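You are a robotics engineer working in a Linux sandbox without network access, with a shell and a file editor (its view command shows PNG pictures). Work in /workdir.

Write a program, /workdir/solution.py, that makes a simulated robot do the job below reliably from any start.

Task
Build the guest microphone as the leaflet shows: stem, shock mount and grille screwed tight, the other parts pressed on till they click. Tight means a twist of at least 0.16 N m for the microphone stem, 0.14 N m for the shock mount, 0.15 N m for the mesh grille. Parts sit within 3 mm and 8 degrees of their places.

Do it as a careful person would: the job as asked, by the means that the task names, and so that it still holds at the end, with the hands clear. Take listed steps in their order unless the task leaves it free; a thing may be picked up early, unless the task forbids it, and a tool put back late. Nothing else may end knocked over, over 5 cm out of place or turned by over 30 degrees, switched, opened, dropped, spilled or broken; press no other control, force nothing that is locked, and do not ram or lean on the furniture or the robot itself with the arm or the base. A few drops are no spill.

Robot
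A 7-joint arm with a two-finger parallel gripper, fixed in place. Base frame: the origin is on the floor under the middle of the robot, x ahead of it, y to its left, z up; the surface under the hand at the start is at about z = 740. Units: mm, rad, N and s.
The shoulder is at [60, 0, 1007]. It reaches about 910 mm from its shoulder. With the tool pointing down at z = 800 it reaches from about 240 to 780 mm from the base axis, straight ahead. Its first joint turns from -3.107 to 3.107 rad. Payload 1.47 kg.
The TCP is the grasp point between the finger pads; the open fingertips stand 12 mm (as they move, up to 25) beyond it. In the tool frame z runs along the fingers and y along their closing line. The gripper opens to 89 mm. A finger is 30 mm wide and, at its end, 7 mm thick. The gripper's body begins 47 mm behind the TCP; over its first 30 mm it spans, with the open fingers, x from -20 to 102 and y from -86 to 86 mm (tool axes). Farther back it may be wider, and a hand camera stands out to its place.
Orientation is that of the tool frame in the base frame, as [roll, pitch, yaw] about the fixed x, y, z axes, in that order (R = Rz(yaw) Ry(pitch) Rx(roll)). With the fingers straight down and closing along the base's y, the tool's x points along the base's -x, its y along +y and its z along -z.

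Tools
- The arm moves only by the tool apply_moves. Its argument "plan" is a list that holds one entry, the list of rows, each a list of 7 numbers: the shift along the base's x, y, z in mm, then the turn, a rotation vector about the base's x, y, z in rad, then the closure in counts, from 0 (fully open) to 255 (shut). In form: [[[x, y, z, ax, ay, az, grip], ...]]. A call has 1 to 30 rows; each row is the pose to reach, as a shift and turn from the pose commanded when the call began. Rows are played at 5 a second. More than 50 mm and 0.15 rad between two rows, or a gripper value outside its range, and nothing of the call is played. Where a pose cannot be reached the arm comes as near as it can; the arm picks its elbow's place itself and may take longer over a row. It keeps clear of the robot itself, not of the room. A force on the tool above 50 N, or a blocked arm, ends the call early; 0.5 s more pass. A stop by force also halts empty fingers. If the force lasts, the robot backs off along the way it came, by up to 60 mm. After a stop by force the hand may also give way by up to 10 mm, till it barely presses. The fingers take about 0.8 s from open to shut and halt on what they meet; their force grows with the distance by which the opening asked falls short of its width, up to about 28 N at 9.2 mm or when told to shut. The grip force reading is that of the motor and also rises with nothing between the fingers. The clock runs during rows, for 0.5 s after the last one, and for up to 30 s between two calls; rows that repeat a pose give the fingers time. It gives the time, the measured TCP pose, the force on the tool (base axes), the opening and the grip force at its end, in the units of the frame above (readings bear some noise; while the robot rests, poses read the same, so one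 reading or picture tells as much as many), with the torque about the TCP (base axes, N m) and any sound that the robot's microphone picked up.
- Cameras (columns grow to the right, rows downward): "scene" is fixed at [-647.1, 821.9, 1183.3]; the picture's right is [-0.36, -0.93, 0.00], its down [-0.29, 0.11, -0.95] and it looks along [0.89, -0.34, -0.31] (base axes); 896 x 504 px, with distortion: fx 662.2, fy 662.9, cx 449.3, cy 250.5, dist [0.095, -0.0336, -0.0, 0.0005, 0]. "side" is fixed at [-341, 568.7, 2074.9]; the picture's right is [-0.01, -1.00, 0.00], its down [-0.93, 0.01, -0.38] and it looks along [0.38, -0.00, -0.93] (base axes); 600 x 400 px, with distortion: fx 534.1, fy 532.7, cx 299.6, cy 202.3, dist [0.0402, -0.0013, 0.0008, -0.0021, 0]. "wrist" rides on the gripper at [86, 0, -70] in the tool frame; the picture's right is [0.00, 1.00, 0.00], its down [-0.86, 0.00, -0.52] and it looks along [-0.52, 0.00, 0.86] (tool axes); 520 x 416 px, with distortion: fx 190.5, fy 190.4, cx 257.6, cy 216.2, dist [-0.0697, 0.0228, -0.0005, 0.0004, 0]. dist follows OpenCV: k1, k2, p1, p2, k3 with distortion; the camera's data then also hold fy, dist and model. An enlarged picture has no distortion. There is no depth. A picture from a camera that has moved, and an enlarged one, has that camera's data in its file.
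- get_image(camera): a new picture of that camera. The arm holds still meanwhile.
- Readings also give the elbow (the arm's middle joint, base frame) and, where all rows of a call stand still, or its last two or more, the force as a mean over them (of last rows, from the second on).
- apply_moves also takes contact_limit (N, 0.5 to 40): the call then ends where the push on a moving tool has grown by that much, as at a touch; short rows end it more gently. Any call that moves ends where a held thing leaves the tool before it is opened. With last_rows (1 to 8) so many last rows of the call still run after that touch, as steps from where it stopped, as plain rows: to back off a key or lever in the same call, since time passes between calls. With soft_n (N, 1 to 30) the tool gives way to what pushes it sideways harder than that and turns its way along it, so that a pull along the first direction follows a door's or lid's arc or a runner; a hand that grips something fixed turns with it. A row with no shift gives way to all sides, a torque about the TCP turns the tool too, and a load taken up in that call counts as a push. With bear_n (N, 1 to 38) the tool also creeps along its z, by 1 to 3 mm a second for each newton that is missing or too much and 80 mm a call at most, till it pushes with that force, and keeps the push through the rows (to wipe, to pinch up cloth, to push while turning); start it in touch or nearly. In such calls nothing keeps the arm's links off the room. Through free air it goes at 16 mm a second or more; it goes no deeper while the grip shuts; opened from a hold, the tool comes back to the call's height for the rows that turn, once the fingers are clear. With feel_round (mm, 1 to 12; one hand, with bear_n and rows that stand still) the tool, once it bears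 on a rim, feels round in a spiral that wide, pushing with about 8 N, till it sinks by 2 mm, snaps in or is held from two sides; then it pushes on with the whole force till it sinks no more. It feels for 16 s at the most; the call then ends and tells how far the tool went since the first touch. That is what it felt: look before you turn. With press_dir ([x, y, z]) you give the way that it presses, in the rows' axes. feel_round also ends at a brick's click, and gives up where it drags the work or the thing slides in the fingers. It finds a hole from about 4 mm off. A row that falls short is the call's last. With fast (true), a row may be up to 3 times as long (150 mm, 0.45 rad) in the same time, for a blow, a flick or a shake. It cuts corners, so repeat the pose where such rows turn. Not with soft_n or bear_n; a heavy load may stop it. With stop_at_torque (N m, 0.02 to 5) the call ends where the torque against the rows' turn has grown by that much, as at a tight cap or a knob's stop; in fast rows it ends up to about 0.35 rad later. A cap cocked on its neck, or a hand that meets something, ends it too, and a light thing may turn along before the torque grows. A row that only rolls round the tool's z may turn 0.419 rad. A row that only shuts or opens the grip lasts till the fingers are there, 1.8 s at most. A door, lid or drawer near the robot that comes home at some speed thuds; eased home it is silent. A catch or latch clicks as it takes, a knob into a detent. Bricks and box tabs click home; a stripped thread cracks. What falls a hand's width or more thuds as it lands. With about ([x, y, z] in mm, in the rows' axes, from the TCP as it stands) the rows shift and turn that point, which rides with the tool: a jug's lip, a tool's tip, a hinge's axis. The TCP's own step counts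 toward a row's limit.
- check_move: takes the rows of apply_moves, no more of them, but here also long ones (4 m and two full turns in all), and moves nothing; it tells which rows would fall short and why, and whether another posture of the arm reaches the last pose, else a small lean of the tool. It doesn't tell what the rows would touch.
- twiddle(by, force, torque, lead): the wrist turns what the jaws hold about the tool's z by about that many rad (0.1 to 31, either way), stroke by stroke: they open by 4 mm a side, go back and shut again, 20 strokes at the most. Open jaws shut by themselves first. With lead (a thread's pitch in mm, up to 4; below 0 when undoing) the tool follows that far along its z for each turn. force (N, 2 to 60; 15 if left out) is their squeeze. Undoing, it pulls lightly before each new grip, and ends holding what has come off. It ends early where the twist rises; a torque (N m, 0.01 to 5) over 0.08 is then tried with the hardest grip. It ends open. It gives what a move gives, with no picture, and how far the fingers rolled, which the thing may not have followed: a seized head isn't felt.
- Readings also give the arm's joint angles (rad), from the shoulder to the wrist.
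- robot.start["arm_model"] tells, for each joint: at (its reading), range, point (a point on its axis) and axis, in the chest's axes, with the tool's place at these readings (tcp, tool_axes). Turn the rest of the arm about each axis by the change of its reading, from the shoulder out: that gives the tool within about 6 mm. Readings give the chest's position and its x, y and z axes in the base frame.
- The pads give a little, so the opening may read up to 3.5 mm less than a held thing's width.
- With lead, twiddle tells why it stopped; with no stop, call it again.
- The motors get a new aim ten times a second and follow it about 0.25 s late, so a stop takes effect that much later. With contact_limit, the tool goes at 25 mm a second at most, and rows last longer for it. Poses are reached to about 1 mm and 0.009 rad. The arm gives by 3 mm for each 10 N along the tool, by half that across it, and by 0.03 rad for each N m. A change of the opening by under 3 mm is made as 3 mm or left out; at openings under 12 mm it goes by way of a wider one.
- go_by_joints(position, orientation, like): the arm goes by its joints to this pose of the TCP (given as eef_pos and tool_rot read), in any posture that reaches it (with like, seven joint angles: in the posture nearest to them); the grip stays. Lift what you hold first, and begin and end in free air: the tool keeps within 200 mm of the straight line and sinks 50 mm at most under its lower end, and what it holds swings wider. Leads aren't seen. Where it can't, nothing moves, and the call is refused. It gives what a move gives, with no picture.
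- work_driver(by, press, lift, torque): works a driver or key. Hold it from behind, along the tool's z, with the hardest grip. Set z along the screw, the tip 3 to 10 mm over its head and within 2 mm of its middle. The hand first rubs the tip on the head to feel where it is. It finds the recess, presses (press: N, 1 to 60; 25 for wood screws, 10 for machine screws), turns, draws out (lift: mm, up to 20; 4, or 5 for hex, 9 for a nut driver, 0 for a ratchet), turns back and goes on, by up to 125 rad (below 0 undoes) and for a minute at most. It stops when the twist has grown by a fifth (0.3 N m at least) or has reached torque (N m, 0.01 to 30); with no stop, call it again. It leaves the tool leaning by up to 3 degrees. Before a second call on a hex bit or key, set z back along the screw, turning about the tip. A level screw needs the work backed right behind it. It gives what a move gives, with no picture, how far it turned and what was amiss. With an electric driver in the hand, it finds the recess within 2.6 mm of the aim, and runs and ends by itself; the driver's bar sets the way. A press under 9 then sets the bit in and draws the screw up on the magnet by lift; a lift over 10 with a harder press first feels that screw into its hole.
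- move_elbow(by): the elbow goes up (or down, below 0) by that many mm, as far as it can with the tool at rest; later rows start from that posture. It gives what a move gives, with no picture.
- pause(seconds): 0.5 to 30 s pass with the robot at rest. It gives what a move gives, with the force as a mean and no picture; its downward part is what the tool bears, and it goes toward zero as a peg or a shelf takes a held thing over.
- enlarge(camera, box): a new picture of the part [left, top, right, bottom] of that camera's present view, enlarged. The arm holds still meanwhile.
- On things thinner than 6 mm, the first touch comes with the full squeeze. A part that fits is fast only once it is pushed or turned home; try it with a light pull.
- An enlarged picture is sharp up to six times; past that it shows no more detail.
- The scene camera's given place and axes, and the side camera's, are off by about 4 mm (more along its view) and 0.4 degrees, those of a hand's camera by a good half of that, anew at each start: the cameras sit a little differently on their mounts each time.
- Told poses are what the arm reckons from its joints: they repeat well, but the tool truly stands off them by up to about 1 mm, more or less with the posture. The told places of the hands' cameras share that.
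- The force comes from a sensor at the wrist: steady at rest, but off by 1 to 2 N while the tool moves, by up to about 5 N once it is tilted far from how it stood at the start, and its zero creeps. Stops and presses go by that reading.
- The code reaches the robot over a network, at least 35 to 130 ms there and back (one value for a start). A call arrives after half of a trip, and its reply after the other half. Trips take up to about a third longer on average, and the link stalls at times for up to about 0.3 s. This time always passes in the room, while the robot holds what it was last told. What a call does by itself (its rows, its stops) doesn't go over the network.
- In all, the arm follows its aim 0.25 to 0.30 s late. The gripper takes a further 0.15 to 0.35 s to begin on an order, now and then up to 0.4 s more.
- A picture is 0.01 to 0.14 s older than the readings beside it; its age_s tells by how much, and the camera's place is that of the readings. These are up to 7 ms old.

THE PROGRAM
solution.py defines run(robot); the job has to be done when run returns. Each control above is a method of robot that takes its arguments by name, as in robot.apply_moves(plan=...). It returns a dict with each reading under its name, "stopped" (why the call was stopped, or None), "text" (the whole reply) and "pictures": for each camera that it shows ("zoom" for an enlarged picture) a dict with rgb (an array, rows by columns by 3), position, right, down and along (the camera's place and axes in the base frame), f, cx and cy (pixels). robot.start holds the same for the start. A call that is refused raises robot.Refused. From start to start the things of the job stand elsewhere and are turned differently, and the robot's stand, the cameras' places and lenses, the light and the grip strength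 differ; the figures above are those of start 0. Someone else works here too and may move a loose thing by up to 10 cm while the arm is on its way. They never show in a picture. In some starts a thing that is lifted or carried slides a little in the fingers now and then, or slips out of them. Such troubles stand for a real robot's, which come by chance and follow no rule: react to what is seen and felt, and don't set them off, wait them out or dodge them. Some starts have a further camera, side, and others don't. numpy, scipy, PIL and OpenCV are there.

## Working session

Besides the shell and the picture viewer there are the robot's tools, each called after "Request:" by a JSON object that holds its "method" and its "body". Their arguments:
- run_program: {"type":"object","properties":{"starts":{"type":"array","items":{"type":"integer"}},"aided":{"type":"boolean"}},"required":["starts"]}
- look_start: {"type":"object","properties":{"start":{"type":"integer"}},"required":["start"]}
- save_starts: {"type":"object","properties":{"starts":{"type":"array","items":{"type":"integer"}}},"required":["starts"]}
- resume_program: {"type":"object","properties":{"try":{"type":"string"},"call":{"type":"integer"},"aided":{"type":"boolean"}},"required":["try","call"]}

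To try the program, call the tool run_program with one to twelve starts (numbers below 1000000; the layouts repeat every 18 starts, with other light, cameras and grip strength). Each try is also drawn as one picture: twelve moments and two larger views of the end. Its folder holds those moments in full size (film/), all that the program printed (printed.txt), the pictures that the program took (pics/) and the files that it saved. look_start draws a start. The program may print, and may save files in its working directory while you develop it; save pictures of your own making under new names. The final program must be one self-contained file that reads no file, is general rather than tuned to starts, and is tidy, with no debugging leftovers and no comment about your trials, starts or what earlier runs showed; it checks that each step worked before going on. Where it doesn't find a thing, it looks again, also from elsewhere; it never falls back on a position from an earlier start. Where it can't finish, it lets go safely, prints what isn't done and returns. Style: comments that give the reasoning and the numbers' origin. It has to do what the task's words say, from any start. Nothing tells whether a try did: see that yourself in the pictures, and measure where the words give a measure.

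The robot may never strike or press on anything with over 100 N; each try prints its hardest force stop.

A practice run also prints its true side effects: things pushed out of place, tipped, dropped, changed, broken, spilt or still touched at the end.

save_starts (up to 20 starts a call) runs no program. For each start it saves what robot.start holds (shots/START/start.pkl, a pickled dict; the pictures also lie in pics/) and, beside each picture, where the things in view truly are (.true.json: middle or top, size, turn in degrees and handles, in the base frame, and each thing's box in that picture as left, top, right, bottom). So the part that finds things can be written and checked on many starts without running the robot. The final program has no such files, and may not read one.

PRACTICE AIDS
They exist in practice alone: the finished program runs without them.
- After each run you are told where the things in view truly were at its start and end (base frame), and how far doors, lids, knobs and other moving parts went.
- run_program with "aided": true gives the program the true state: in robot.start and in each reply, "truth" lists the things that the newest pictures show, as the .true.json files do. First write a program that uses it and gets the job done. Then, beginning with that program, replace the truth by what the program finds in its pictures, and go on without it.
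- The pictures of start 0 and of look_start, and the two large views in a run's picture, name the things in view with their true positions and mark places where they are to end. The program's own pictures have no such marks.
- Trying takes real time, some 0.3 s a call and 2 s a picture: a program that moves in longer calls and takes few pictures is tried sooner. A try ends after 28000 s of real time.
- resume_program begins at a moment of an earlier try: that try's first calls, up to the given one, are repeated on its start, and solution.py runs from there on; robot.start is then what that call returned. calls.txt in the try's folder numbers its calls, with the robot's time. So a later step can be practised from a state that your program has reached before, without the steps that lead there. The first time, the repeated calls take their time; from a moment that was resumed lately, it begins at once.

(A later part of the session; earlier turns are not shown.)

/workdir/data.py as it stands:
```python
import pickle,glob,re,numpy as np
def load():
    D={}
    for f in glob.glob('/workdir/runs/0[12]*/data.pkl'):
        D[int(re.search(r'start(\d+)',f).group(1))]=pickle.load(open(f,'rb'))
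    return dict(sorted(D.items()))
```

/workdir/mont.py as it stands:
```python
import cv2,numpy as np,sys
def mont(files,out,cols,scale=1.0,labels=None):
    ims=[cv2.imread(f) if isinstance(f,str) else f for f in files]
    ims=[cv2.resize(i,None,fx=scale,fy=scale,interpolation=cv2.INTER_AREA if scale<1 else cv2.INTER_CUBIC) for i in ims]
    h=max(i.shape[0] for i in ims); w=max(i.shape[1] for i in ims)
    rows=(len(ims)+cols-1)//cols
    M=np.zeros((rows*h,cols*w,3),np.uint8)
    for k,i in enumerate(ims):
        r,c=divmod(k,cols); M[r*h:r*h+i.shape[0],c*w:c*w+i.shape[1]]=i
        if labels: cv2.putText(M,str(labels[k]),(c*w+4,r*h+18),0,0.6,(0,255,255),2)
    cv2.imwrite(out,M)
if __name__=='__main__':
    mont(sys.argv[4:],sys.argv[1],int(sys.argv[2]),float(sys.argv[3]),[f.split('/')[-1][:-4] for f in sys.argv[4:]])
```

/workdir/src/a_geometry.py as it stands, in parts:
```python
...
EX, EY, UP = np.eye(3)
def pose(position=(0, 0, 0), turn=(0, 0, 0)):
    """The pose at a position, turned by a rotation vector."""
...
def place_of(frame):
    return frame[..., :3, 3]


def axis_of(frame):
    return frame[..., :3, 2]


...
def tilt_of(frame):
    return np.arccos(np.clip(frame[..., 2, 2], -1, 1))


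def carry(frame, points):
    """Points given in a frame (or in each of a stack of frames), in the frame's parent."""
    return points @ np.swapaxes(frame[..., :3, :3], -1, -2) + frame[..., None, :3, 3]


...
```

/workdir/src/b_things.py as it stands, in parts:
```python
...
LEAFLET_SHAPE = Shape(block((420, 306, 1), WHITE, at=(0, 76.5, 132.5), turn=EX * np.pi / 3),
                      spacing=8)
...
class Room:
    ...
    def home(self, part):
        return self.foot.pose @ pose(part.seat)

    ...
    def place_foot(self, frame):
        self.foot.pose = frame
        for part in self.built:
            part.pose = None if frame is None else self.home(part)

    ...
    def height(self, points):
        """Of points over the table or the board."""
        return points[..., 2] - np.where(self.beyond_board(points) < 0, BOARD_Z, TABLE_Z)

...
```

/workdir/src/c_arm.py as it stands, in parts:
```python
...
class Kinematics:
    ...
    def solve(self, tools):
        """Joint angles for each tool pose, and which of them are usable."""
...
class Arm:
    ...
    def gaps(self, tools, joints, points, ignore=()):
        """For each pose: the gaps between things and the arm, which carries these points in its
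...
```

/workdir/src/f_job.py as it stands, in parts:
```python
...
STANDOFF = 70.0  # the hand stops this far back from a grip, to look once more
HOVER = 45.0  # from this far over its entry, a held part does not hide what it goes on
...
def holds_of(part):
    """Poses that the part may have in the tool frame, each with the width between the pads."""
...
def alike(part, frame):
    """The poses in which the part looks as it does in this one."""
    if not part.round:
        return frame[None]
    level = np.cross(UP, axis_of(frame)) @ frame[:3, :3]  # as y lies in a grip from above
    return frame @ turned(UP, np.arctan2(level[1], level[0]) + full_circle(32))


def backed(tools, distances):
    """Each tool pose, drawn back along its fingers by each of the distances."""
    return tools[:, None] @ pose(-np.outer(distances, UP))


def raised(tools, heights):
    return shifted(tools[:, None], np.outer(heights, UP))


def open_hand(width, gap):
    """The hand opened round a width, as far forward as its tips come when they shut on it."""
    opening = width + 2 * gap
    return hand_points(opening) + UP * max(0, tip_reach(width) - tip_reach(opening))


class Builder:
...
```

```bash
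cd /workdir; cat src/e_eyes.py; cat harness.py; cat lg.sh
```

```text
# ----------------------------------------------------------------------------------------------
# Looking for things with the hand's camera
# ----------------------------------------------------------------------------------------------

LEAST_MERIT = 0.75  # seen closely, a part in its true pose scores 0.95 to 1.6
LEAST_FAR_MERIT = 0.5  # from afar, 0.7 or more
LEAST_SUPPORT = 0.3  # edges found: 0.45 to 0.9 of a thing that is there, under 0.2 of one gone
LEVEL_SPREAD = np.array([1, 1, 0, 0, 0, 0.015])  # of a thing that rests flat: x, y and heading


class Eyes:
    def __init__(self, robot, arm, room):
        self.robot, self.arm, self.room = robot, arm, room
        self.lens = robot.start["pictures"]["wrist"]
        self.mounting = inv(arm.tool) @ camera_pose(self.lens)  # as told, in the tool frame
        self.correction = None  # of that, once it has been measured
        self.tint = None
        self.sweeps = 0
        self.in_doubt = True  # whether things need a new survey
        # The board shows in the first pictures well enough to tell where to look closer.
        patch = green_patch([View(picture) for picture in robot.start["pictures"].values()])
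        ahead = np.arctan2(arm.tool[1, 3], arm.tool[0, 3])
        under_hand = turned(UP, ahead - np.pi / 2) @ pose((0, 500, TABLE_Z))
        room.board.pose = patch[0] if patch else under_hand

    def take(self, box):
        """An enlarged picture, with the gripper blanked out."""
        reply = self.robot.enlarge(camera="wrist", box=[float(side) for side in box])
        view = View(reply["pictures"]["zoom"], self.tint)
        if self.correction is not None:
            view.frame = view.frame @ self.correction
        pieces = [carry(self.arm.tool, piece) for piece in gripper_pieces(self.arm.opening)]
        view.logs = blanked(view, view.logs, pieces)
        return view

    def zoom(self, point, radius):
        """A picture of a ball round a point."""
        lens, (rows, columns) = self.lens, self.lens["rgb"].shape[:2]
        seen = carry(inv(self.arm.tool @ self.mounting), point[None])[0]
        depth = max(seen[2], 30)
        ray = np.clip(seen[:2] / depth, -1.3, 1.3)
        bend = 1 + lens["dist"][0] * (ray @ ray) + lens["dist"][1] * (ray @ ray) ** 2
        middle = np.array([lens["cx"], lens["cy"]]) + lens["f"] * ray * bend
        # Off the axis a ball's picture is stretched; past six times there is no more detail.
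        half = max(lens["f"] * radius / depth * np.sqrt(1 + ray @ ray), rows / 12)
        half = min(half, rows / 2) * np.array([columns / rows, 1])
        middle = np.clip(middle, half, np.array([columns, rows]) - half)
        return self.take([*(middle - half), *(middle + half)])

    def look_at(self, thing):
        return self.zoom(thing.centre, thing.shape.radius + 12)

    def sweep(self):
        """Wide pictures from four stations; each sweep turns the hand another way."""
        arm, (rows, columns) = self.arm, self.lens["rgb"].shape[:2]
        turn = (0, 0.5, -0.5, 1.2, -1.2)[self.sweeps % 5]
        self.sweeps += 1
        views = []
        # With the camera on the far side and a lean of 0.2 rad, the picture above the fingers
        # spans the board and the table's near edge; with 0.7, the board and the leaflet.
        for along, lean in ((-170, 0.2), (0, 0.2), (0, 0.7), (170, 0.2)):
            hand = turned(EX, lean) @ turned(UP, turn - np.pi / 2) @ HAND_DOWN
            offsets = grid([0, -40, 40], [0, -50, 50], [0, 60, 200])
            stations = self.room.board.pose @ pose(offsets + (along, -60, SAFE_Z + 20 - TABLE_Z))
            paths = arm.ranked((stations @ hand)[:, None], arm.moving_points(), 20,
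                               merits=-length(offsets))
            if arm.go_to_first(paths) is None:
                continue
            for left in (0, 0.41):
                view = self.take([left * columns, 0, (left + 0.59) * columns, 0.59 * rows])
                view.logs = blanked(view, view.logs, hulls_of([arm.held] if arm.held else []))
                views.append(view)
        return views

    def find_board(self):
        """Sweeps till the pictures hold the whole board, and gives them."""
        board = self.room.board
        for _ in range(6):
            views = self.sweep()
            if self.correction is not None and views:  # it is measured already, and fixed
                return views
            patch = green_patch(views) if views else None
            if patch is None:
                board.pose = turned(UP, -1.0) @ board.pose  # look further round the robot
                continue
            moved = length(place_of(patch[0]) - place_of(board.pose))
            board.pose = patch[0]
            if moved < 100 and np.abs(patch[1] - BOARD_SIZE).max() < 40:
                self.tint = np.median(np.concatenate([view.tones[view.green] for view in views]), 0)
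                for view in views:
                    view.tint = self.tint
                return views
        raise Setback("the work board is not in sight")

    def spot(self, thing, views, allowed, last):
        """The thing's pose in wide pictures, or None; the last known pose is tried too."""
        room = self.room
        search = Search(thing, views, room, left_out=room.known(but=[thing, room.holder]))
        if thing.blob:
            offsets = grid(*[[-0.5, 0, 0.5]] * 2, [0]) * thing.blob
            guesses = search.guesses(search.places(allowed), offsets)
        else:  # too large to make a patch of its own: try it everywhere
            guesses = search.guesses([np.zeros(3)], MAP[::7, ::7][allowed[::7, ::7]])
        merit, found = search.best(guesses)
        if last is not None and search.best([last])[0] > max(merit - 0.15, LEAST_FAR_MERIT):
            return last  # which may come from a closer look
        return found if merit > LEAST_FAR_MERIT else None

    def survey(self):
        """Finds anew all that is loose on and round the board."""
        room = self.room
        views = self.find_board()
        self.sort_out(views)
        if self.correction is None:
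            self.calibrate(views)
            for thing in room.known(but=[room.foot]):  # the corrected pictures tell better
                thing.pose = None
            fit_edges(room.board, views, 5 * LEVEL_SPREAD, [room.foot])
            self.sort_out(views)
        self.in_doubt = False

    def sort_out(self, views):
        """Tells from wide pictures what is where."""
        room = self.room
        screen, near = room.parts[-1], room.beyond_board(MAP) < 220
        loose = [part for part in room.parts if part not in [*room.built, self.arm.held]]
        last = {thing: thing.pose for thing in [room.foot, *loose]}
        assembly = room.assembly()
        if self.correction is not None:  # from afar it may seem turned round; it is known better
            turn = heading_of(inv(room.board.pose) @ room.foot.pose)
            assembly.stances = stances(assembly.shape, turned(UP, turn + np.linspace(-1, 1, 9)))
        for thing in last:
            thing.pose = None
        room.place_foot(None)
        found = self.spot(assembly, views, near, last[room.foot])
        room.place_foot(last[room.foot] if found is None else found)
        if room.leaflet.pose is None:
            behind = (np.abs(room.on_board(MAP)[..., :2] - (0, 310)) < (250, 130)).all(2)
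            room.leaflet.pose = self.spot(room.leaflet, views, behind, None)
        # Large and plainly coloured parts go first, so that they can't be taken for the others.
        for part in sorted(loose, key=lambda part: (part.round, part.twist > 0, -part.blob)):
            part.pose = self.spot(part, views, near, last[part])
            if part is screen and room.holder.pose is None:
                room.holder.pose = screen.pose
            elif part is screen and screen.pose is None:
                screen.pose = self.spot(room.fallen_screen, views, near, None)
        for part in loose:  # what did not show is still kept clear of
            part.pose = last[part] if part.pose is None else part.pose
        self.map_clutter(views)
        if found is None:
            raise Setback("the microphone foot is not in sight")
        if room.holder.pose is None:  # the hand must not go down beside a tall thing unseen
            raise Setback("the pop screen is not in sight")

    def map_clutter(self, views):
        """Marks the cells that no picture shows as bare table or board, or as a known thing."""
        room = self.room
        bare = [blanked(view, view.likeness[..., [BOARD, WOOD]].max(2), hulls_of(room.known()))
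                for view in views]
        maps = from_above(views, bare, TABLE_Z)
        unknown = np.isfinite(maps).any(0) & (np.nan_to_num(maps).max(0) < 0.25)
        unknown &= room.on_board(MAP)[..., 1] > -BOARD_SIZE[1] / 2  # nearer lies the floor
        # What is under 20 mm wide is a shadow or a fringe.
        unknown = cv2.morphologyEx(np.uint8(unknown), cv2.MORPH_OPEN, np.ones((5, 5), np.uint8))
        room.clutter = cv2.distanceTransform(1 - unknown, cv2.DIST_L2, 5).clip(0, 250) * CELL

    def calibrate(self, far_views):
        """Measures how the camera sits on the hand: the foot must be in one place in the far
        pictures, and in near ones with the hand rolled all round."""
        arm, room, foot = self.arm, self.room, self.room.foot
        near_views = []
        outward = np.arctan2(foot.centre[1], foot.centre[0])
        for roll in (0.8, 2.3, -0.8, -2.3):
            stations = (pose(foot.centre + np.outer((145, 200, 260), UP))
                        @ turned(UP, outward + np.pi + roll) @ HAND_DOWN)
            paths = arm.ranked(stations[:, None], arm.moving_points(), 25, merits=(40, 20, 0))
            if arm.go_to_first(paths) is not None:
                near_views.append(self.look_at(foot))
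        results, others = [], room.known(but=[foot])
        for flip in (0, np.pi):  # from afar, the foot's two ends look alike
            trial = Thing(foot.name, foot.shape, pose=foot.pose @ turned(UP, flip))
            views = list(map(copy, near_views + far_views))
            # The data sheet puts the camera's seat within about 2.5 mm and 0.005 rad.
            fit = fit_edges(trial, views, 5 * LEVEL_SPREAD, others, (8, 6, 4, 3, 2, 2, 1.3, 1.3),
                            [2.5] * 3 + [0.005] * 3)
            supports = [fit_edges(copy(trial), [view], LEVEL_SPREAD, others, (1.3,)).support
                        for view in views[:len(near_views)]]
            results.append((supports, trial.pose, fit.correction))
        supports, found, correction = max(results, key=lambda result: sum(result[0]))
        if len(supports) < 2 or min(supports) < LEAST_SUPPORT:
            raise Setback("the foot is not where it seemed to be")
        foot.pose, self.correction = found, correction
        for view in far_views:
            view.frame = view.frame @ correction

    def close_views(self, thing):
        """Pictures of a thing from three sides, from as near as the arm can safely come."""
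        arm, centre, radius = self.arm, thing.centre, thing.shape.radius
        across = np.cross(unit(centre * (1, 1, 0)), UP)
        hands = (turned(across, np.array([0, 0.45]))[:, None] @ turned(UP, full_circle(12))
                 @ HAND_DOWN).reshape(-1, 4, 4)
        # Where in the picture the thing shall be (above the fingers), and how far off.
        aims = unit(grid([-0.45, 0, 0.45], [-0.6, -0.3, 0], [1]))
        aims = np.concatenate([aims * (distance + 1.2 * radius) for distance in (160, 260)])
        places = centre - carry(hands @ self.mounting, aims)
        tools = shifted(hands[:, None], places).reshape(-1, 4, 4)
        sights = place_of(tools @ self.mounting) - centre
        lines = centre + sights[:, None] * np.linspace(0.15, 1, 18)[:, None]
        openness = self.room.distance(lines, ignore=[thing, arm.held]).min(1).clip(0, 25)
        # From about 30 degrees off the vertical both a part's top and its side show.
        merits = openness - length(sights) / 25 - 30 * np.abs(np.arccos(unit(sights)[:, 2]) - 0.52)
        views = []
        for _ in range(3):
            apart = np.min([length(unit(sights) - unit(view.eye - centre)) for view in views]
                           + [np.full(len(tools), 0.7)], axis=0)
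            paths = arm.ranked(tools[:, None], arm.moving_points(), 25, merits=merits + 50 * apart)
            if arm.go_to_first(paths) is not None:
                views.append(self.zoom(centre, radius + 20))
        return views

    def find_on_seat(self, part, views):
        """The part's pose if it is on its place, partly on or askew; else None. Among things of
        like colours, only its edges tell."""
        home = self.room.home(part)
        askew = pose(UP * part.entry, np.cross(UP, turned(UP, full_circle(6))[:, :3, 0]) * 0.35)
        partly = pose(np.outer(np.arange(0, part.entry + 3, 4), UP))
        trials = [Thing(part.name, part.shape, pose=home @ guess) for guess in [*partly, *askew]]
        others = self.room.known(but=[part])
        supports = [fit_edges(trial, views, part.shake, others).support for trial in trials]
        return trials[np.argmax(supports)].pose if max(supports) > 1.4 * LEAST_SUPPORT else None

    def inspect(self, part):
        """Takes a close look where the part is believed to be; tells whether it is there."""
        room = self.room
        views = self.close_views(part)
        if not views:
            raise Setback("the hand can't get near enough to see it")
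        found = self.find_on_seat(part, views) if room.near_home(part) else None
        if found is None:
            search = Search(part, views, room)
            near = grid(*[[-7, 0, 7]] * 2, [0])
            merit, found = search.best([part.pose, *search.guesses([part.centre], near)])
            if found is not None:  # the two ends of a part can look much alike
                flipped = found @ pose(2 * part.shape.centre) @ turned(EY, np.pi)
                merit, found = search.best([found, search.shaken(flipped)])
            if merit < LEAST_MERIT:
                return False
        # The pop screen's faces look alike. Standing, it is to face on the foot as it does now;
        # lying, its upper face is to end away from the microphone, where the hand has room.
        backward = not part.round and found[:3, 0] @ (room.foot.pose[:3, 0] - UP) < 0
        part.pose = found @ turned(UP, np.pi * backward)
        if not part.round and length(place_of(found) - place_of(room.holder.pose)) < 10:
            room.holder.pose = part.pose
        return True

    def locate(self, part):
        room = self.room
        if part.pose is not None and not room.near_home(part):  # it may have slipped in mid-air
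            part.pose = room.settled(part.shape, part.pose)
        for attempt in range(5):
            if attempt == 2:  # it may have dropped onto its own place
                part.pose = shifted(room.home(part), UP * part.rest)
            elif attempt or part.pose is None:
                self.survey()
            if part.pose is not None and self.inspect(part):
                return
            part.pose = None
        raise Setback("it is nowhere in sight")

    def check(self, thing, view, spread, if_hidden=False):
        """Corrects a thing's pose from one picture; tells whether the thing is there."""
        trial = copy(thing)
        others = [other for other in self.room.known() if other.name != thing.name]
        fit = fit_edges(trial, [view], spread, others)
        if fit.support > LEAST_SUPPORT:
            thing.pose = trial.pose
        return fit.support > LEAST_SUPPORT if fit.count else if_hidden

    def check_hold(self, views):
        """Corrects the held part's pose in the fingers; tells whether it was made out.

        The pads fix it across them, so it can only slide and swing between them.
        """
        arm, part, views = self.arm, self.arm.held, list(map(copy, views))
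        sight = (part.centre - views[0].eye) @ arm.tool[:3, :3]
        axes = turned(EY, np.arctan2(sight[0], sight[2]))  # the tool's, with z along that line
        for view in views:
            view.frame = inv(arm.tool @ axes) @ view.frame
        flattening = arm.opening / arm.held_width if part.squeeze else 1
        squashed = inv(arm.hold) @ np.diag([1, flattening, 1, 1]) @ arm.hold
        middle, down = pose(part.shape.centre), -UP @ (arm.tool @ axes)[:3, :3]
        before = inv(axes) @ arm.hold @ middle

        def fitted(stride, spread):
            x, swing, z = stride  # a swing of 1 moves the part's far end by about 1 mm
            start = pose((x, 0, z), EY * swing / (1.5 * part.shape.radius)) @ inv(axes) @ arm.hold
            trial = Thing(part.name, part.shape, pose=start @ squashed)
            fit, found = fit_edges(trial, views, spread), trial.pose @ inv(squashed)
            # One camera tells distance only to 4 mm, and hardly at all for the pop screen, which
            # it sees on edge. But a part either stays put, or its weight draws it straight down.
            step = step_between(before, found @ middle)
            drop = step[0] / down[0] if abs(step[0]) > 1.5 else 0
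            error = step[2] - (drop * down[2] if 0 < drop < 14 else 0)
            if abs(error) < (4 if part.round else 12) and length(step[3:]) < 0.04:
                line = place_of(found @ middle) - views[0].eye
                found = shifted(found, -line * error / line[2])
            return fit, found

        def merit(fit, found):
            """Counts edges, lest a pose gain by hiding some; large slides are the rarer ones."""
            step = step_between(before, found @ middle)
            gain = (fit.support - LEAST_SUPPORT) * fit.count / max(kept.count, 50)
            return gain - 0.002 * length(step[:3]) - 0.3 * length(step[3:])

        kept, found = fitted((0, 0, 0), (2.5, 0.4, 2.5, 0.004, 0.008, 0.004))
        fit = kept
        strides = grid([-7, 0, 7], [-7, 0, 7], [0])
        if kept.support < 1.5 * LEAST_SUPPORT:
            strides = grid(*[np.arange(-21, 22, 7)] * 2, [-6, 6])
        slid = max((fitted(stride, (2.5, 0.4, 2.5, 0.004, 0.05, 0.004)) for stride in strides),
                   key=lambda result: merit(*result))
        if merit(*slid) > merit(kept, found) + 0.08:
            fit, found = slid
        if fit.support > LEAST_SUPPORT:
            arm.take_hold(part, axes @ found)
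        return fit.support > LEAST_SUPPORT
# development wrapper: logs calls, fits and truth
import time as _t, traceback as _tb, os as _os, pickle as _pk
_log=open('log.txt','w',buffering=1); _truth={}; _B=[None]; _n=[0]; _last=[None]; _views=[]
np.set_printoptions(precision=2,suppress=True,linewidth=200)
def L(*a): print(*a,file=_log)
class _Proxy:
    def __init__(s,r):
        s._r=r; s.start=r.start; s.Refused=r.Refused; s._note(r.start)
    def _note(s,r):
        for t in r.get('truth') or []:
            o=_truth.get(t['name']); _truth[t['name']]=t
            if o and np.linalg.norm(np.subtract(o['centre'],t['centre']))>8 and not(_B[0] and _B[0].arm.held and _B[0].arm.held.name==t['name']): L(f"  TRUTH {t['name']} {o['centre']} -> {t['centre']} tilt {t['tilt']} at #{_n[0]}")
    def __getattr__(s,name):
        f=getattr(s._r,name)
        def g(**k):
            _n[0]+=1
            try: r=f(**k)
            except Exception as e: L(f'  #{_n[0]} {name} REFUSED {e}'); raise
            s._note(r)
            if name in('apply_moves','move_elbow'):
                rows=k.get('plan',[[[0]]])[0]; o={a:b for a,b in k.items() if a not in('plan','press_dir')}
                L(f"  #{_n[0]} t={r['time_s']} n={len(rows)} {np.array(rows[-1])} {o or ''} -> {r['eef_pos']} w={r['gripper_width']} F={r['force']} Mz={r['moment'][2]} q={np.array(r['joint angles'])} {r.get('heard') or ''} {(r['stopped'] or '')[:90]}")
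            elif name=='check_move':
                if 'every row' not in r['text']: L(f'  #{_n[0]} check {r["text"][:200]}')
            elif name=='enlarge': _last[0]=r['pictures']['zoom']['rgb']
            return r
        return g
def _err(t):
    tr=_truth.get(t.name)
    if t is None: return 'none'
    if t.pose is None: return f'{t.name} None'
    s=f'{t.name} c={t.centre.round(1)} tilt={np.degrees(tilt_of(t.pose)):.1f}'
    if tr: s+=f" err={(t.centre-tr['centre']).round(1)} true tilt={tr['tilt']}"
    if t.name in('microphone foot','pop screen'): s+=f" yaw={np.degrees(heading_of(t.pose)):.1f}/{tr and tr['yaw']}"
    return s
def _draw(view,things,tag):
    im=(255*(view.rgb[:,:,::-1]/255)**0.75).astype(np.uint8).copy()
    im[~np.isfinite(view.logs[...,0])]//=2
    for t in things:
        if t.pose is None: continue
        c=visible_edges(t,view,[o for o in _B[0].room.known() if o.name!=t.name])
        for u in view.pixels(carry(t.pose,t.shape.edges[c])):
            if np.abs(u).max()<5000: cv2.circle(im,tuple((u*8).round().astype(int)),6,(0,0,255),-1,cv2.LINE_AA,3)
    _os.makedirs('o',exist_ok=True); cv2.imwrite(f'o/{view.n:04d}_{tag}.jpg',im)
def _wrap(cls,name,after=None,before=True):
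    f=getattr(cls,name)
    def g(self,*a,**k):
        if before: L(f"{name} {a[0].name if a and hasattr(a[0],'name') else ''} cpu={_t.process_time():.0f}")
        try: r=f(self,*a,**k)
        except Setback as e:
            if before: L(f'SETBACK in {name}: {e}')
            raise
        if after: after(self,r,*a,**k)
        return r
    setattr(cls,name,g)
_sup=[0]; _sups=[]; _fe=fit_edges
def fit_edges(*a,**k):
    r=_fe(*a,**k); _sup[0]=r[0]; _sups.append(r[0]); return r
_merit=[0,0]
def _a(s,r,*a): r.rgb=_last[0]; r.n=_n[0]; _views.append(r); del _views[:-12]
_wrap(Eyes,'take',_a,False)
def _a(s,r,*a): _merit[1]=_merit[0]; _merit[0]=r[0]
_wrap(Search,'best',_a,False)
def _a(s,r,t,*a):
    t=copy(t); t.pose=r
    if t.name=='microphone foot': t.shape=FOOT_SHAPE
    L(f'  spot {_merit[0]:.2f} {_merit[1]:.2f}',_err(t))
_wrap(Eyes,'spot',_a,False)
def _a(s,r):
    for t in s.room.known(): L('  =',_err(t))
    L('  correction',step_between(np.eye(4),s.correction)*[1,1,1,1e3,1e3,1e3])
    for v in _views[-12:]: _draw(v,s.room.known(),'survey')
    cv2.imwrite(f'o/{_n[0]:04d}_clutter.jpg',(s.room.clutter.clip(0,60)*4).astype(np.uint8))
_wrap(Eyes,'survey',_a)
def _a(s,r,*a): L('  calibrate supports',np.array(_sups[-10:]))
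_wrap(Eyes,'calibrate',_a)
def _a(s,r,t):
    L(f'  inspect {r} {_merit[0]:.2f}',_err(t))
    for v in _views[-3:]: _draw(v,[t],'inspect')
_wrap(Eyes,'inspect',_a)
def _a(s,r,t,v):
    L('  on_seat',r is not None,np.array(_sups[-12:]))
_wrap(Eyes,'find_on_seat',_a,False)
def _a(s,r,t,v,*a,**k): L(f'  check {r} {_sup[0]:.2f} pic {v.n}',_err(t)); _draw(v,[t]+([s.arm.held] if s.arm.held else []),'check')
_wrap(Eyes,'check',_a,False)
_ch=Eyes.check_hold
def _g(s,vs):
    h=s.arm.hold; p=s.arm.held; del _sups[:]; r=_ch(s,vs); tr=_truth.get(p.name)
    L(f'  hold {r} H0={_sups[0]:.2f} H1={np.nanmax(_sups[1:]):.2f} pic {vs[0].n} moved {step_between(h,s.arm.hold)*[1,1,1,57,57,57]}',_err(p),'tool err',tr and ((p.centre-tr['centre'])@s.arm.tool[:3,:3]).round(1))
    for v in vs: _draw(v,[p],'hold')
    _pk.dump(dict(name=p.name,hold=h,tool=s.arm.tool,opening=s.arm.opening,truth=tr,views=[(cv2.imencode('.jpg',v.rgb,[1,97])[1],v.frame,v.focal,v.middle) for v in vs]),open(f'o/{vs[0].n:04d}_hold.pkl','wb'))
    return r
Eyes.check_hold=_g
def _a(s,r,p): L(f'  approach slant={180-np.degrees(tilt_of(r[1])):.0f} lean={180-np.degrees(tilt_of(r[0])):.0f} hold={place_of(r[1])}')
_wrap(Builder,'approach',_a)
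def _a(s,r,p): L(f'  inserted over_seat={p.pose[2,3]-s.room.home(p)[2,3]:.1f}')
_wrap(Builder,'insert',_a)
for _m in ('pick','park','screw','press','back_off','advance','retire'): _wrap(Builder,_m)
def _a(s,r,*a): _B[0]=s
_wrap(Builder,'__init__',_a,False)
_run=run
def run(robot):
    t0=_t.time()
    try: _run(_Proxy(robot))
    except Exception: L(_tb.format_exc()); print('CRASH',_tb.format_exc()[-300:])
    L(f'END calls={_n[0]} real={_t.time()-t0:.0f} cpu={_t.process_time():.0f}')
#!/bin/bash
# lg.sh run start-pattern nlines [occurrence]
awk -v p="$2" -v n="$3" -v o="${4:-1}" '$0~p{c++; if(c==o) f=1} f{print; if(++k>=n) exit}' /workdir/runs/$1/log.txt | sed -E 's/ q=\[[^]]*\]//; s/ +/ /g; s/; the commanded.*//; s/the force on the tool changed by as much as was asked/TOUCH/; s/\[ /[/g; s/\. / /g; s/-0 /0 /g; s/microphone //g' | cut -c1-${W:-190}
```

```bash
cd /workdir; cat dev.py; cat t16.py | head -40; grep -n "approach\|inspect\|park\|SETBACK\|spot" runs/039_start51/log.txt | head -40; ls shots | head; ls shots/0
```

```text
import glob,time,pickle
exec(''.join(open(f).read() for f in sorted(glob.glob('/workdir/'+__import__('os').environ.get('SRC','src')+'/[a-z]_*.py'))))
from data import load
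from mont import mont
np.set_printoptions(precision=2,suppress=True,linewidth=170)
def draw(view,rgb,things,others=(),scale=1):
    im=cv2.resize((255*(rgb[:,:,::-1]/255)**0.75).astype(np.uint8),None,fx=scale,fy=scale,interpolation=cv2.INTER_CUBIC)
    for t in things:
        if t.pose is None: continue
        c=visible_edges(t,view,others)
        for u in (view.pixels(carry(t.pose,t.shape.edges[c]))+0.5)*scale-0.5:
            if np.abs(u).max()<5000: cv2.circle(im,tuple((u*8).round().astype(int)),6,(0,0,255),-1,cv2.LINE_AA,3)
    return im
SH={'microphone stem':STEM_SHAPE,'shock mount':MOUNT_SHAPE,'microphone body':BODY_SHAPE,'microphone capsule':CAPSULE_SHAPE,'mesh grille':GRILLE_SHAPE,'foam cover':FOAM_SHAPE,'pop screen':SCREEN_SHAPE,'microphone foot':FOOT_SHAPE}
from dev import *
import json,sys
run=sys.argv[1]; true=np.array(eval(sys.argv[2]))
fs=sorted(glob.glob(f'runs/{run}/pics/*_zoom.json'),key=lambda f:int(f.split('/')[-1].split('_')[0]))
P=[]
for f in fs:
    d=json.load(open(f))
    if abs(d['f']-307)<25: d['rgb']=cv2.imread(f[:-4]+'png')[:,:,::-1]; d['n']=int(f.split('/')[-1].split('_')[0]); P.append(d)
G=[[]]
for p in P:
    if G[-1] and (p['n']-G[-1][-1]['n']>6 or len(G[-1])==8): G.append([])
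    G[-1].append(p)
for g in [g for g in G if len(g)>=6 and g[0]['n']>600][int(sys.argv[3]):int(sys.argv[3])+5]:
    W=[View(p) for p in g]; tint=np.median(np.concatenate([v.tones[v.green] for v in W]),0)
    for v in W: v.tint=tint; v.frame=v.frame@pose((-0.21,-0.42,-1.83),(-7.65e-3,4.68e-3,-1.39e-3))
    room=Room(); room.board.pose=pose((244,428,740),UP*np.radians(-45))
    room.built=room.parts[:6]; room.place_foot(pose((278,452.8,746),UP*np.radians(-49.5)))
    room.holder.pose=pose((110,632.5,746),UP*np.radians(-45)); room.leaflet.pose=pose((518.3,558.9,872.8),UP*np.radians(-52))@pose(-LEAFLET_SHAPE.centre)
    e=Eyes.__new__(Eyes); e.room=room; t=room.fallen_screen; t0=time.time()
    s=Search(t,W,room,room.known(but=[room.holder])); pl=s.places(room.beyond_board(MAP)<220)
    m,f=s.best(s.guesses(pl,grid(*[[-0.5,0,0.5]]*2,[0])*t.blob)); t.pose=f
    print(g[0]['n'],pl[:,:2].astype(int).tolist(),round(m,2),(t.centre-true).round(1),np.degrees(tilt_of(f)).round(1),round(time.time()-t0))
13:  spot 0.90 0.90 microphone foot c=[278.  452.8 763. ] tilt=0.0 err=[ 0.  -1.2  0. ] true tilt=0 yaw=-49.5/-49.0
14:  spot 0.93 0.90 leaflet c=[518.8 558.9 872.8] tilt=0.0
15:  spot 0.50 0.93 pop screen c=[225.6 168.6 851. ] tilt=0.4 err=[-208.4 -235.4  100. ] true tilt=92 yaw=-34.1/36.0
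27:inspect pop screen cpu=25
33:  inspect False 0.00 pop screen c=[225.6 168.6 851. ] tilt=0.4 err=[-208.4 -235.4  100. ] true tilt=92 yaw=-34.1/36.0
41:  spot 0.79 0.78 microphone foot c=[278.  452.8 763. ] tilt=0.0 err=[ 0.  -1.2  0. ] true tilt=0 yaw=-49.5/-49.0
42:  spot 0.36 0.79 pop screen None
43:  spot 1.12 0.36 pop screen c=[434.9 403.9 748.5] tilt=92.2 err=[ 0.9 -0.1 -2.5] true tilt=92 yaw=-142.6/36.0
55:inspect pop screen cpu=53
59:  inspect True 1.12 pop screen c=[435.1 403.6 750.2] tilt=93.0 err=[ 1.1 -0.4 -0.8] true tilt=92 yaw=-142.7/36.0
61:approach pop screen cpu=55
64:  approach slant=78 lean=17 hold=[-30.32   0.    33.44]
72:park pop screen cpu=56
81:inspect pop screen cpu=57
85:  inspect True 1.26 pop screen c=[443.4 287.9 751.8] tilt=91.0 err=[ 0.4 -0.1 -0.2] true tilt=91 yaw=-100.1/89.0
87:approach pop screen cpu=59
90:  approach slant=65 lean=26 hold=[-28.1    0.    40.09]
98:park pop screen cpu=61
107:inspect pop screen cpu=61
111:  inspect True 1.16 pop screen c=[441.9 287.8 751.9] tilt=91.2 err=[ 0.9 -0.2  0.9] true tilt=91 yaw=-122.5/45.0
113:approach pop screen cpu=63
116:  approach slant=65 lean=26 hold=[-28.1    0.    40.09]
124:park pop screen cpu=65
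0
1
10
11
12
13
14
15
16
17
pics
start.pkl
```

```bash
cd /workdir; cat > t17.py <<'EOF'
from dev import *
st=pickle.load(open('shots/15/start.pkl','rb'))
class R: start=st; Refused=Exception
b=Builder(R()); room=b.room; arm=b.arm
room.board.pose=pose((244,428,740),UP*np.radians(-45))
room.built=room.parts[:6]; room.place_foot(pose((278,452.8,746),UP*np.radians(-49.5)))
room.holder.pose=pose((110,632.5,746),UP*np.radians(-45)); room.leaflet.pose=pose((518.3,558.9,872.8),UP*np.radians(-52))@pose(-LEAFLET_SHAPE.centre)
part=room.parts[6]
for hold,width in holds_of(part):
    if width!=16: continue
    sl=180-np.degrees(tilt_of(hold))
    if not 60<sl<120: continue
    spare=2
    tools = alike(part, room.home(part)) @ pose(UP * (part.rest - spare)) @ inv(hold)
    paths = np.concatenate([raised(tools, (part.entry - part.rest + HOVER, 20, 0)),backed(tools, (30, STANDOFF))], 1)
    pts=open_hand(width,5)
    j,u=arm.kinematics.solve(paths[0])
    g,h=arm.gaps(paths[0],j,pts,[part])
    print(round(sl),place_of(hold).round(1),axis_of(tools[0]),tools[0][:3,0],u.astype(int),g.min(1).round(1),h.min().round(1),room.height(carry(paths,pts)).min().round(1))
EOF
python t17.py
```

```text
65 [-28.1   0.   34.1] [-0.59  0.69 -0.42] [-0.27  0.32  0.91] [1 1 1 1 1] [-25.1 -26.9 -28.7 -26.9 -15.7] 35.2 35.2
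65 [-28.1   0.   34.1] [ 0.59 -0.69 -0.42] [ 0.27 -0.32  0.91] [1 1 1 1 0] [30.  21.2  1.2 25.1 33.8] 35.2 35.2
65 [-31.7   0.   35.8] [-0.59  0.69 -0.42] [-0.27  0.32  0.91] [1 1 1 1 1] [-25.1 -26.9 -28.7 -26.9 -15.7] 39.2 39.2
65 [-31.7   0.   35.8] [ 0.59 -0.69 -0.42] [ 0.27 -0.32  0.91] [1 1 1 1 0] [30.6 25.2  5.2 27.5 33.3] 39.2 39.2
65 [-28.1   0.   37.1] [-0.59  0.69 -0.42] [-0.27  0.32  0.91] [1 1 1 1 1] [-27.8 -27.8 -27.8 -24.6 -15.8] 36.5 36.5
65 [-28.1   0.   37.1] [ 0.59 -0.69 -0.42] [ 0.27 -0.32  0.91] [1 1 1 1 0] [30.2 22.5  2.5 28.1 35.3] 36.5 36.5
65 [-31.7   0.   38.8] [-0.59  0.69 -0.42] [-0.27  0.32  0.91] [1 1 1 1 1] [-27.8 -27.8 -27.8 -24.6 -15.8] 40.5 40.5
65 [-31.7   0.   38.8] [ 0.59 -0.69 -0.42] [ 0.27 -0.32  0.91] [1 1 1 1 0] [30.2 26.5  6.5 30.2 34.9] 40.5 40.5
65 [-28.1   0.   40.1] [-0.59  0.69 -0.42] [-0.27  0.32  0.91] [1 1 1 1 1] [-27.5 -26.4 -25.5 -27.3 -16. ] 37.8 37.8
65 [-28.1   0.   40.1] [ 0.59 -0.69 -0.42] [ 0.27 -0.32  0.91] [1 1 1 1 0] [30.2 23.8  3.8 30.3 36.8] 37.8 37.8
65 [-31.7   0.   41.8] [-0.59  0.69 -0.42] [-0.27  0.32  0.91] [1 1 1 1 1] [-27.5 -26.4 -25.5 -27.3 -16. ] 41.8 41.8
65 [-31.7   0.   41.8] [ 0.59 -0.69 -0.42] [ 0.27 -0.32  0.91] [1 1 1 1 0] [30.4 27.8  7.8 30.2 36.4] 41.8 41.8
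78 [-30.3   0.   27.4] [-0.64  0.74 -0.21] [-0.14  0.16  0.98] [1 1 1 1 1] [-26.9 -27.9 -19.2 -14.5  -2. ] 14.7 14.7
78 [-30.3   0.   27.4] [ 0.64 -0.74 -0.21] [ 0.14 -0.16  0.98] [1 0 0 0 0] [30.2 21.   1.  13.4 13.5] 14.7 14.7
78 [-34.2   0.   28.3] [-0.64  0.74 -0.21] [-0.14  0.16  0.98] [1 1 1 1 1] [-26.9 -27.9 -27.9 -16.7  -2. ] 18.7 18.7
78 [-34.2   0.   28.3] [ 0.64 -0.74 -0.21] [ 0.14 -0.16  0.98] [1 0 0 0 0] [30.1 25.   5.  17.4 17.4] 18.7 18.7
78 [-30.3   0.   30.4] [-0.64  0.74 -0.21] [-0.14  0.16  0.98] [1 1 1 1 1] [-27.5 -27.2 -27.2 -11.5  -1.5] 15.4 15.4
78 [-30.3   0.   30.4] [ 0.64 -0.74 -0.21] [ 0.14 -0.16  0.98] [1 0 0 0 0] [30.1 21.6  1.6 13.7 13.9] 15.4 15.4
78 [-34.2   0.   31.3] [-0.64  0.74 -0.21] [-0.14  0.16  0.98] [1 1 1 1 1] [-27.5 -27.2 -27.2 -14.4  -1.5] 19.4 19.4
78 [-34.2   0.   31.3] [ 0.64 -0.74 -0.21] [ 0.14 -0.16  0.98] [1 0 0 0 0] [30.2 25.6  5.6 17.7 17.9] 19.4 19.4
78 [-30.3   0.   33.4] [-0.64  0.74 -0.21] [-0.14  0.16  0.98] [1 1 1 1 1] [-27.6 -27.7 -24.3  -8.6  -2. ] 16.0 16.0
78 [-30.3   0.   33.4] [ 0.64 -0.74 -0.21] [ 0.14 -0.16  0.98] [0 0 0 0 0] [30.  22.2  2.2 14.3 14.5] 16.0 16.0
78 [-34.2   0.   34.3] [-0.64  0.74 -0.21] [-0.14  0.16  0.98] [1 1 1 1 1] [-27.6 -27.7 -24.3 -12.   -2. ] 20.0 20.0
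78 [-34.2   0.   34.3] [ 0.64 -0.74 -0.21] [ 0.14 -0.16  0.98] [0 0 0 0 0] [30.2 26.2  6.2 18.3 18.5] 20.0 20.0
90 [-31.   0.  21.] [-0.65  0.76  0.  ] [ 0. -0.  1.] [1 1 1 1 1] [-23.8 -27.1 -27.1  -0.7  -1.8] -7.5 -7.5
90 [-31.   0.  21.] [ 0.65 -0.76  0.  ] [-0.  0.  1.] [0 0 0 0 0] [30.1 11.  -9.8 -8.7 -9. ] -7.5 -7.5
90 [-35.   0.  21.] [-0.65  0.76  0.  ] [ 0. -0.  1.] [1 1 1 1 1] [-23.8 -26.6 -26.6   2.    2. ] -3.5 -3.5
90 [-35.   0.  21.] [ 0.65 -0.76  0.  ] [-0.  0.  1.] [0 0 0 0 0] [30.6 14.2 -0.6 -0.5  0.5] -3.5 -3.5
90 [-31.   0.  24.] [-0.65  0.76  0.  ] [ 0. -0.  1.] [1 1 1 1 1] [-23.9 -24.1 -24.1  -1.7  -2. ] -7.5 -7.5
90 [-31.   0.  24.] [ 0.65 -0.76  0.  ] [-0.  0.  1.] [0 0 0 0 0] [ 30.2  11.  -11.4  -8.5 -12. ] -7.5 -7.5
90 [-35.   0.  24.] [-0.65  0.76  0.  ] [ 0. -0.  1.] [1 1 1 1 1] [-23.9 -23.9 -23.6   2.    2. ] -3.5 -3.5
90 [-35.   0.  24.] [ 0.65 -0.76  0.  ] [-0.  0.  1.] [0 0 0 0 0] [30.  14.2 -0.8 -0.1  0.5] -3.5 -3.5
90 [-31.   0.  27.] [-0.65  0.76  0.  ] [ 0. -0.  1.] [1 1 1 1 1] [-26.9 -26.9 -21.1  -2.   -1.4] -7.5 -7.5
90 [-31.   0.  27.] [ 0.65 -0.76  0.  ] [-0.  0.  1.] [0 0 0 0 0] [ 30.5  11.  -11.7  -7.8 -14.9] -7.5 -7.5
90 [-35.   0.  27.] [-0.65  0.76  0.  ] [ 0. -0.  1.] [1 1 1 1 1] [-26.9 -26.9 -20.6   2.    2. ] -3.5 -3.5
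90 [-35.   0.  27.] [ 0.65 -0.76  0.  ] [-0.  0.  1.] [0 0 0 0 0] [30.3 14.2 -1.   0.3  0.5] -3.5 -3.5
90 [31.  0. 21.] [ 0.65 -0.76 -0.  ] [-0.  0. -1.] [0 0 0 0 0] [28.1 11.2 -9.8 -8.7 -7.6] -53.5 -53.5
90 [31.  0. 21.] [-0.65  0.76 -0.  ] [ 0. -0. -1.] [1 1 1 1 1] [-47.1 -23.1 -12.1  -0.7  -1.8] -53.5 -53.5
90 [35.  0. 21.] [ 0.65 -0.76 -0.  ] [-0.  0. -1.] [0 0 0 0 0] [30.1 14.2 -0.1 -4.4 -7.6] -49.5 -49.5
90 [35.  0. 21.] [-0.65  0.76 -0.  ] [ 0. -0. -1.] [1 1 1 1 1] [-47.1 -46.4 -11.6   2.    2. ] -49.5 -49.5
90 [31.  0. 24.] [ 0.65 -0.76 -0.  ] [-0.  0. -1.] [0 0 0 0 0] [ 25.5  11.3 -11.4  -8.5  -6.3] -53.5 -53.5
90 [31.  0. 24.] [-0.65  0.76 -0.  ] [ 0. -0. -1.] [1 1 1 1 1] [-44.1 -23.9  -9.9  -1.7  -2. ] -53.5 -53.5
90 [35.  0. 24.] [ 0.65 -0.76 -0.  ] [-0.  0. -1.] [0 0 0 0 0] [27.6 14.4 -0.2 -7.4 -4.6] -49.5 -49.5
90 [35.  0. 24.] [-0.65  0.76 -0.  ] [ 0. -0. -1.] [1 1 1 1 1] [-44.1 -43.4  -9.9   2.    2. ] -49.5 -49.5
90 [31.  0. 27.] [ 0.65 -0.76 -0.  ] [-0.  0. -1.] [0 0 0 0 0] [ 22.9  11.5 -11.7 -10.4  -9.3] -53.5 -53.5
90 [31.  0. 27.] [-0.65  0.76 -0.  ] [ 0. -0. -1.] [1 1 1 1 1] [-41.1 -26.9 -12.9  -2.   -1.4] -53.5 -53.5
90 [35.  0. 27.] [ 0.65 -0.76 -0.  ] [-0.  0. -1.] [0 0 0 0 0] [ 25.2  14.6  -0.1 -10.4  -1.6] -49.5 -49.5
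90 [35.  0. 27.] [-0.65  0.76 -0.  ] [ 0. -0. -1.] [1 1 1 1 1] [-41.1 -40.4 -12.9   2.    2. ] -49.5 -49.5
115 [-28.1   0.    7.9] [-0.59  0.69  0.42] [ 0.27 -0.32  0.91] [0 0 0 1 1] [-52.  -52.  -41.1 -39.3 -39. ] -137.4 -106.9
115 [-28.1   0.    7.9] [ 0.59 -0.69  0.42] [-0.27  0.32  0.91] [0 0 0 0 0] [-49.  -30.7 -15.3  -9.   -5.8] -106.9 -106.9
115 [-31.7   0.    6.2] [-0.59  0.69  0.42] [ 0.27 -0.32  0.91] [0 0 0 1 1] [-51.4 -51.7 -51.6 -39.3 -39. ] -133.4 -102.9
115 [-31.7   0.    6.2] [ 0.59 -0.69  0.42] [-0.27  0.32  0.91] [0 0 0 0 0] [-46.1 -33.9 -18.8  -9.   -5.8] -102.9 -102.9
115 [-28.1   0.   10.9] [-0.59  0.69  0.42] [ 0.27 -0.32  0.91] [0 0 0 1 1] [-52. -52. -39. -39. -39.] -138.6 -108.1
115 [-28.1   0.   10.9] [ 0.59 -0.69  0.42] [-0.27  0.32  0.91] [0 0 0 0 0] [-47.6 -30.7 -15.4  -4.2  -4.6] -108.1 -108.1
115 [-31.7   0.    9.2] [-0.59  0.69  0.42] [ 0.27 -0.32  0.91] [0 0 0 1 1] [-51.8 -51.7 -50.9 -39.  -39. ] -134.6 -104.1
115 [-31.7   0.    9.2] [ 0.59 -0.69  0.42] [-0.27  0.32  0.91] [0 0 0 0 0] [-47.2 -34.  -16.   -8.8  -4.6] -104.1 -104.1
115 [-28.1   0.   13.9] [-0.59  0.69  0.42] [ 0.27 -0.32  0.91] [0 0 1 1 1] [-52. -52. -39. -39. -39.] -139.9 -109.4
115 [-28.1   0.   13.9] [ 0.59 -0.69  0.42] [-0.27  0.32  0.91] [0 0 0 0 0] [-46.5 -29.  -12.6 -13.6  -7.3] -109.4 -109.4
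115 [-31.7   0.   12.2] [-0.59  0.69  0.42] [ 0.27 -0.32  0.91] [0 0 1 1 1] [-52.  -52.  -50.3 -39.  -39. ] -135.9 -105.4
115 [-31.7   0.   12.2] [ 0.59 -0.69  0.42] [-0.27  0.32  0.91] [0 0 0 0 0] [-45.7 -32.2 -17.8  -8.5  -7.3] -105.4 -105.4
```

```bash
cd /workdir; ls shots/0/pics; python - <<'EOF'
import json,glob
for s in range(18):
    T={}
    for f in glob.glob(f'/workdir/shots/{s}/pics/*.true.json'):
        d=json.load(open(f))
        d=d if isinstance(d,list) else d.get('things',d)
        for t in d: T[t['name']]=t
    if s==0: print({k:{a:b for a,b in v.items() if a!='box'} for k,v in T.items()})
    print(s,[(k[:12],T[k].get('centre') or T[k].get('top'),T[k].get('yaw')) for k in T if k in('microphone foot','pop screen','work board')])
EOF
```

```text
000_scene.json
000_scene.png
000_scene.true.json
000_side.json
000_side.png
000_side.true.json
000_wrist.json
000_wrist.png
000_wrist.true.json
{'microphone stem': {'name': 'microphone stem', 'centre': [41.0, 680.0, 759.0], 'size': [30.0, 30.0, 70.0], 'yaw': -1.0, 'tilt': 96, 'foot_top_z': [741.0, 778.0]}, 'shock mount': {'name': 'shock mount', 'centre': [-55.0, 522.0, 765.0], 'size': [58.0, 58.0, 44.0], 'yaw': -155.0, 'tilt': 13, 'foot_top_z': [735.0, 795.0]}, 'microphone body': {'name': 'microphone body', 'centre': [64.0, 468.0, 767.0], 'size': [42.0, 42.0, 95.0], 'yaw': 21.0, 'tilt': 90, 'foot_top_z': [746.0, 788.0]}, 'microphone capsule': {'name': 'microphone capsule', 'centre': [233.0, 404.0, 757.0], 'size': [23.0, 23.0, 22.0], 'yaw': -137.0, 'tilt': 0, 'foot_top_z': [746.0, 768.0]}, 'mesh grille': {'name': 'mesh grille', 'centre': [377.0, 409.0, 769.0], 'size': [43.0, 43.0, 46.0], 'yaw': -71.0, 'tilt': 0, 'foot_top_z': [746.0, 792.0]}, 'foam cover': {'name': 'foam cover', 'centre': [268.0, 308.0, 775.0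], 'size': [58.0, 58.0, 58.0], 'yaw': 138.0, 'tilt': 0, 'foot_top_z': [746.0, 804.0]}, 'pop screen': {'name': 'pop screen', 'centre': [4.0, 739.0, 857.0], 'size': [13.0, 80.0, 222.0], 'yaw': -45.0, 'tilt': 0, 'foot_top_z': [746.0, 968.0]}, 'green work board': {'name': 'green work board', 'centre': [138.0, 534.0, 751.0], 'size': [580.0, 260.0, 22.0], 'yaw': -45.0, 'tilt': 0, 'foot_top_z': [740.0, 762.0]}, 'microphone foot': {'name': 'microphone foot', 'centre': [166.0, 562.0, 763.0], 'size': [160.0, 104.0, 34.0], 'yaw': -45.0, 'tilt': 0, 'foot_top_z': [746.0, 780.0]}}
0 [('pop screen', [4.0, 739.0, 857.0], -45.0), ('microphone f', [166.0, 562.0, 763.0], -45.0)]
1 [('pop screen', [110.0, 704.0, 857.0], -45.0), ('microphone f', [272.0, 527.0, 763.0], -45.0)]
2 [('pop screen', [74.0, 739.0, 857.0], -45.0), ('microphone f', [237.0, 562.0, 763.0], -45.0)]
3 [('pop screen', [475.0, 370.0, 857.0], -90.0), ('microphone f', [465.0, 130.0, 763.0], -90.0)]
4 [('pop screen', [475.0, 520.0, 857.0], -90.0), ('microphone f', [465.0, 280.0, 763.0], -90.0)]
5 [('pop screen', [145.0, 668.0, 857.0], -45.0), ('microphone f', [308.0, 491.0, 763.0], -45.0)]
6 [('pop screen', [39.0, 704.0, 857.0], -45.0), ('microphone f', [202.0, 527.0, 763.0], -45.0)]
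7 [('pop screen', [74.0, 739.0, 857.0], -45.0), ('microphone f', [237.0, 562.0, 763.0], -45.0)]
8 [('pop screen', [74.0, 668.0, 857.0], -45.0), ('microphone f', [237.0, 491.0, 763.0], -45.0)]
9 [('pop screen', [110.0, 704.0, 857.0], -45.0), ('microphone f', [272.0, 527.0, 763.0], -45.0)]
10 [('pop screen', [74.0, 668.0, 857.0], -45.0), ('microphone f', [237.0, 491.0, 763.0], -45.0)]
11 [('pop screen', [475.0, 320.0, 857.0], -90.0), ('microphone f', [465.0, 80.0, 763.0], -90.0)]
12 [('pop screen', [110.0, 704.0, 857.0], -45.0), ('microphone f', [272.0, 527.0, 763.0], -45.0)]
13 [('pop screen', [39.0, 704.0, 857.0], -45.0), ('microphone f', [202.0, 527.0, 763.0], -45.0)]
14 [('pop screen', [425.0, 470.0, 857.0], -90.0), ('microphone f', [415.0, 230.0, 763.0], -90.0)]
15 [('pop screen', [110.0, 633.0, 857.0], -45.0), ('microphone f', [272.0, 456.0, 763.0], -45.0)]
16 [('pop screen', [145.0, 668.0, 857.0], -45.0), ('microphone f', [308.0, 491.0, 763.0], -45.0)]
17 [('pop screen', [110.0, 704.0, 857.0], -45.0), ('microphone f', [272.0, 527.0, 763.0], -45.0)]
```

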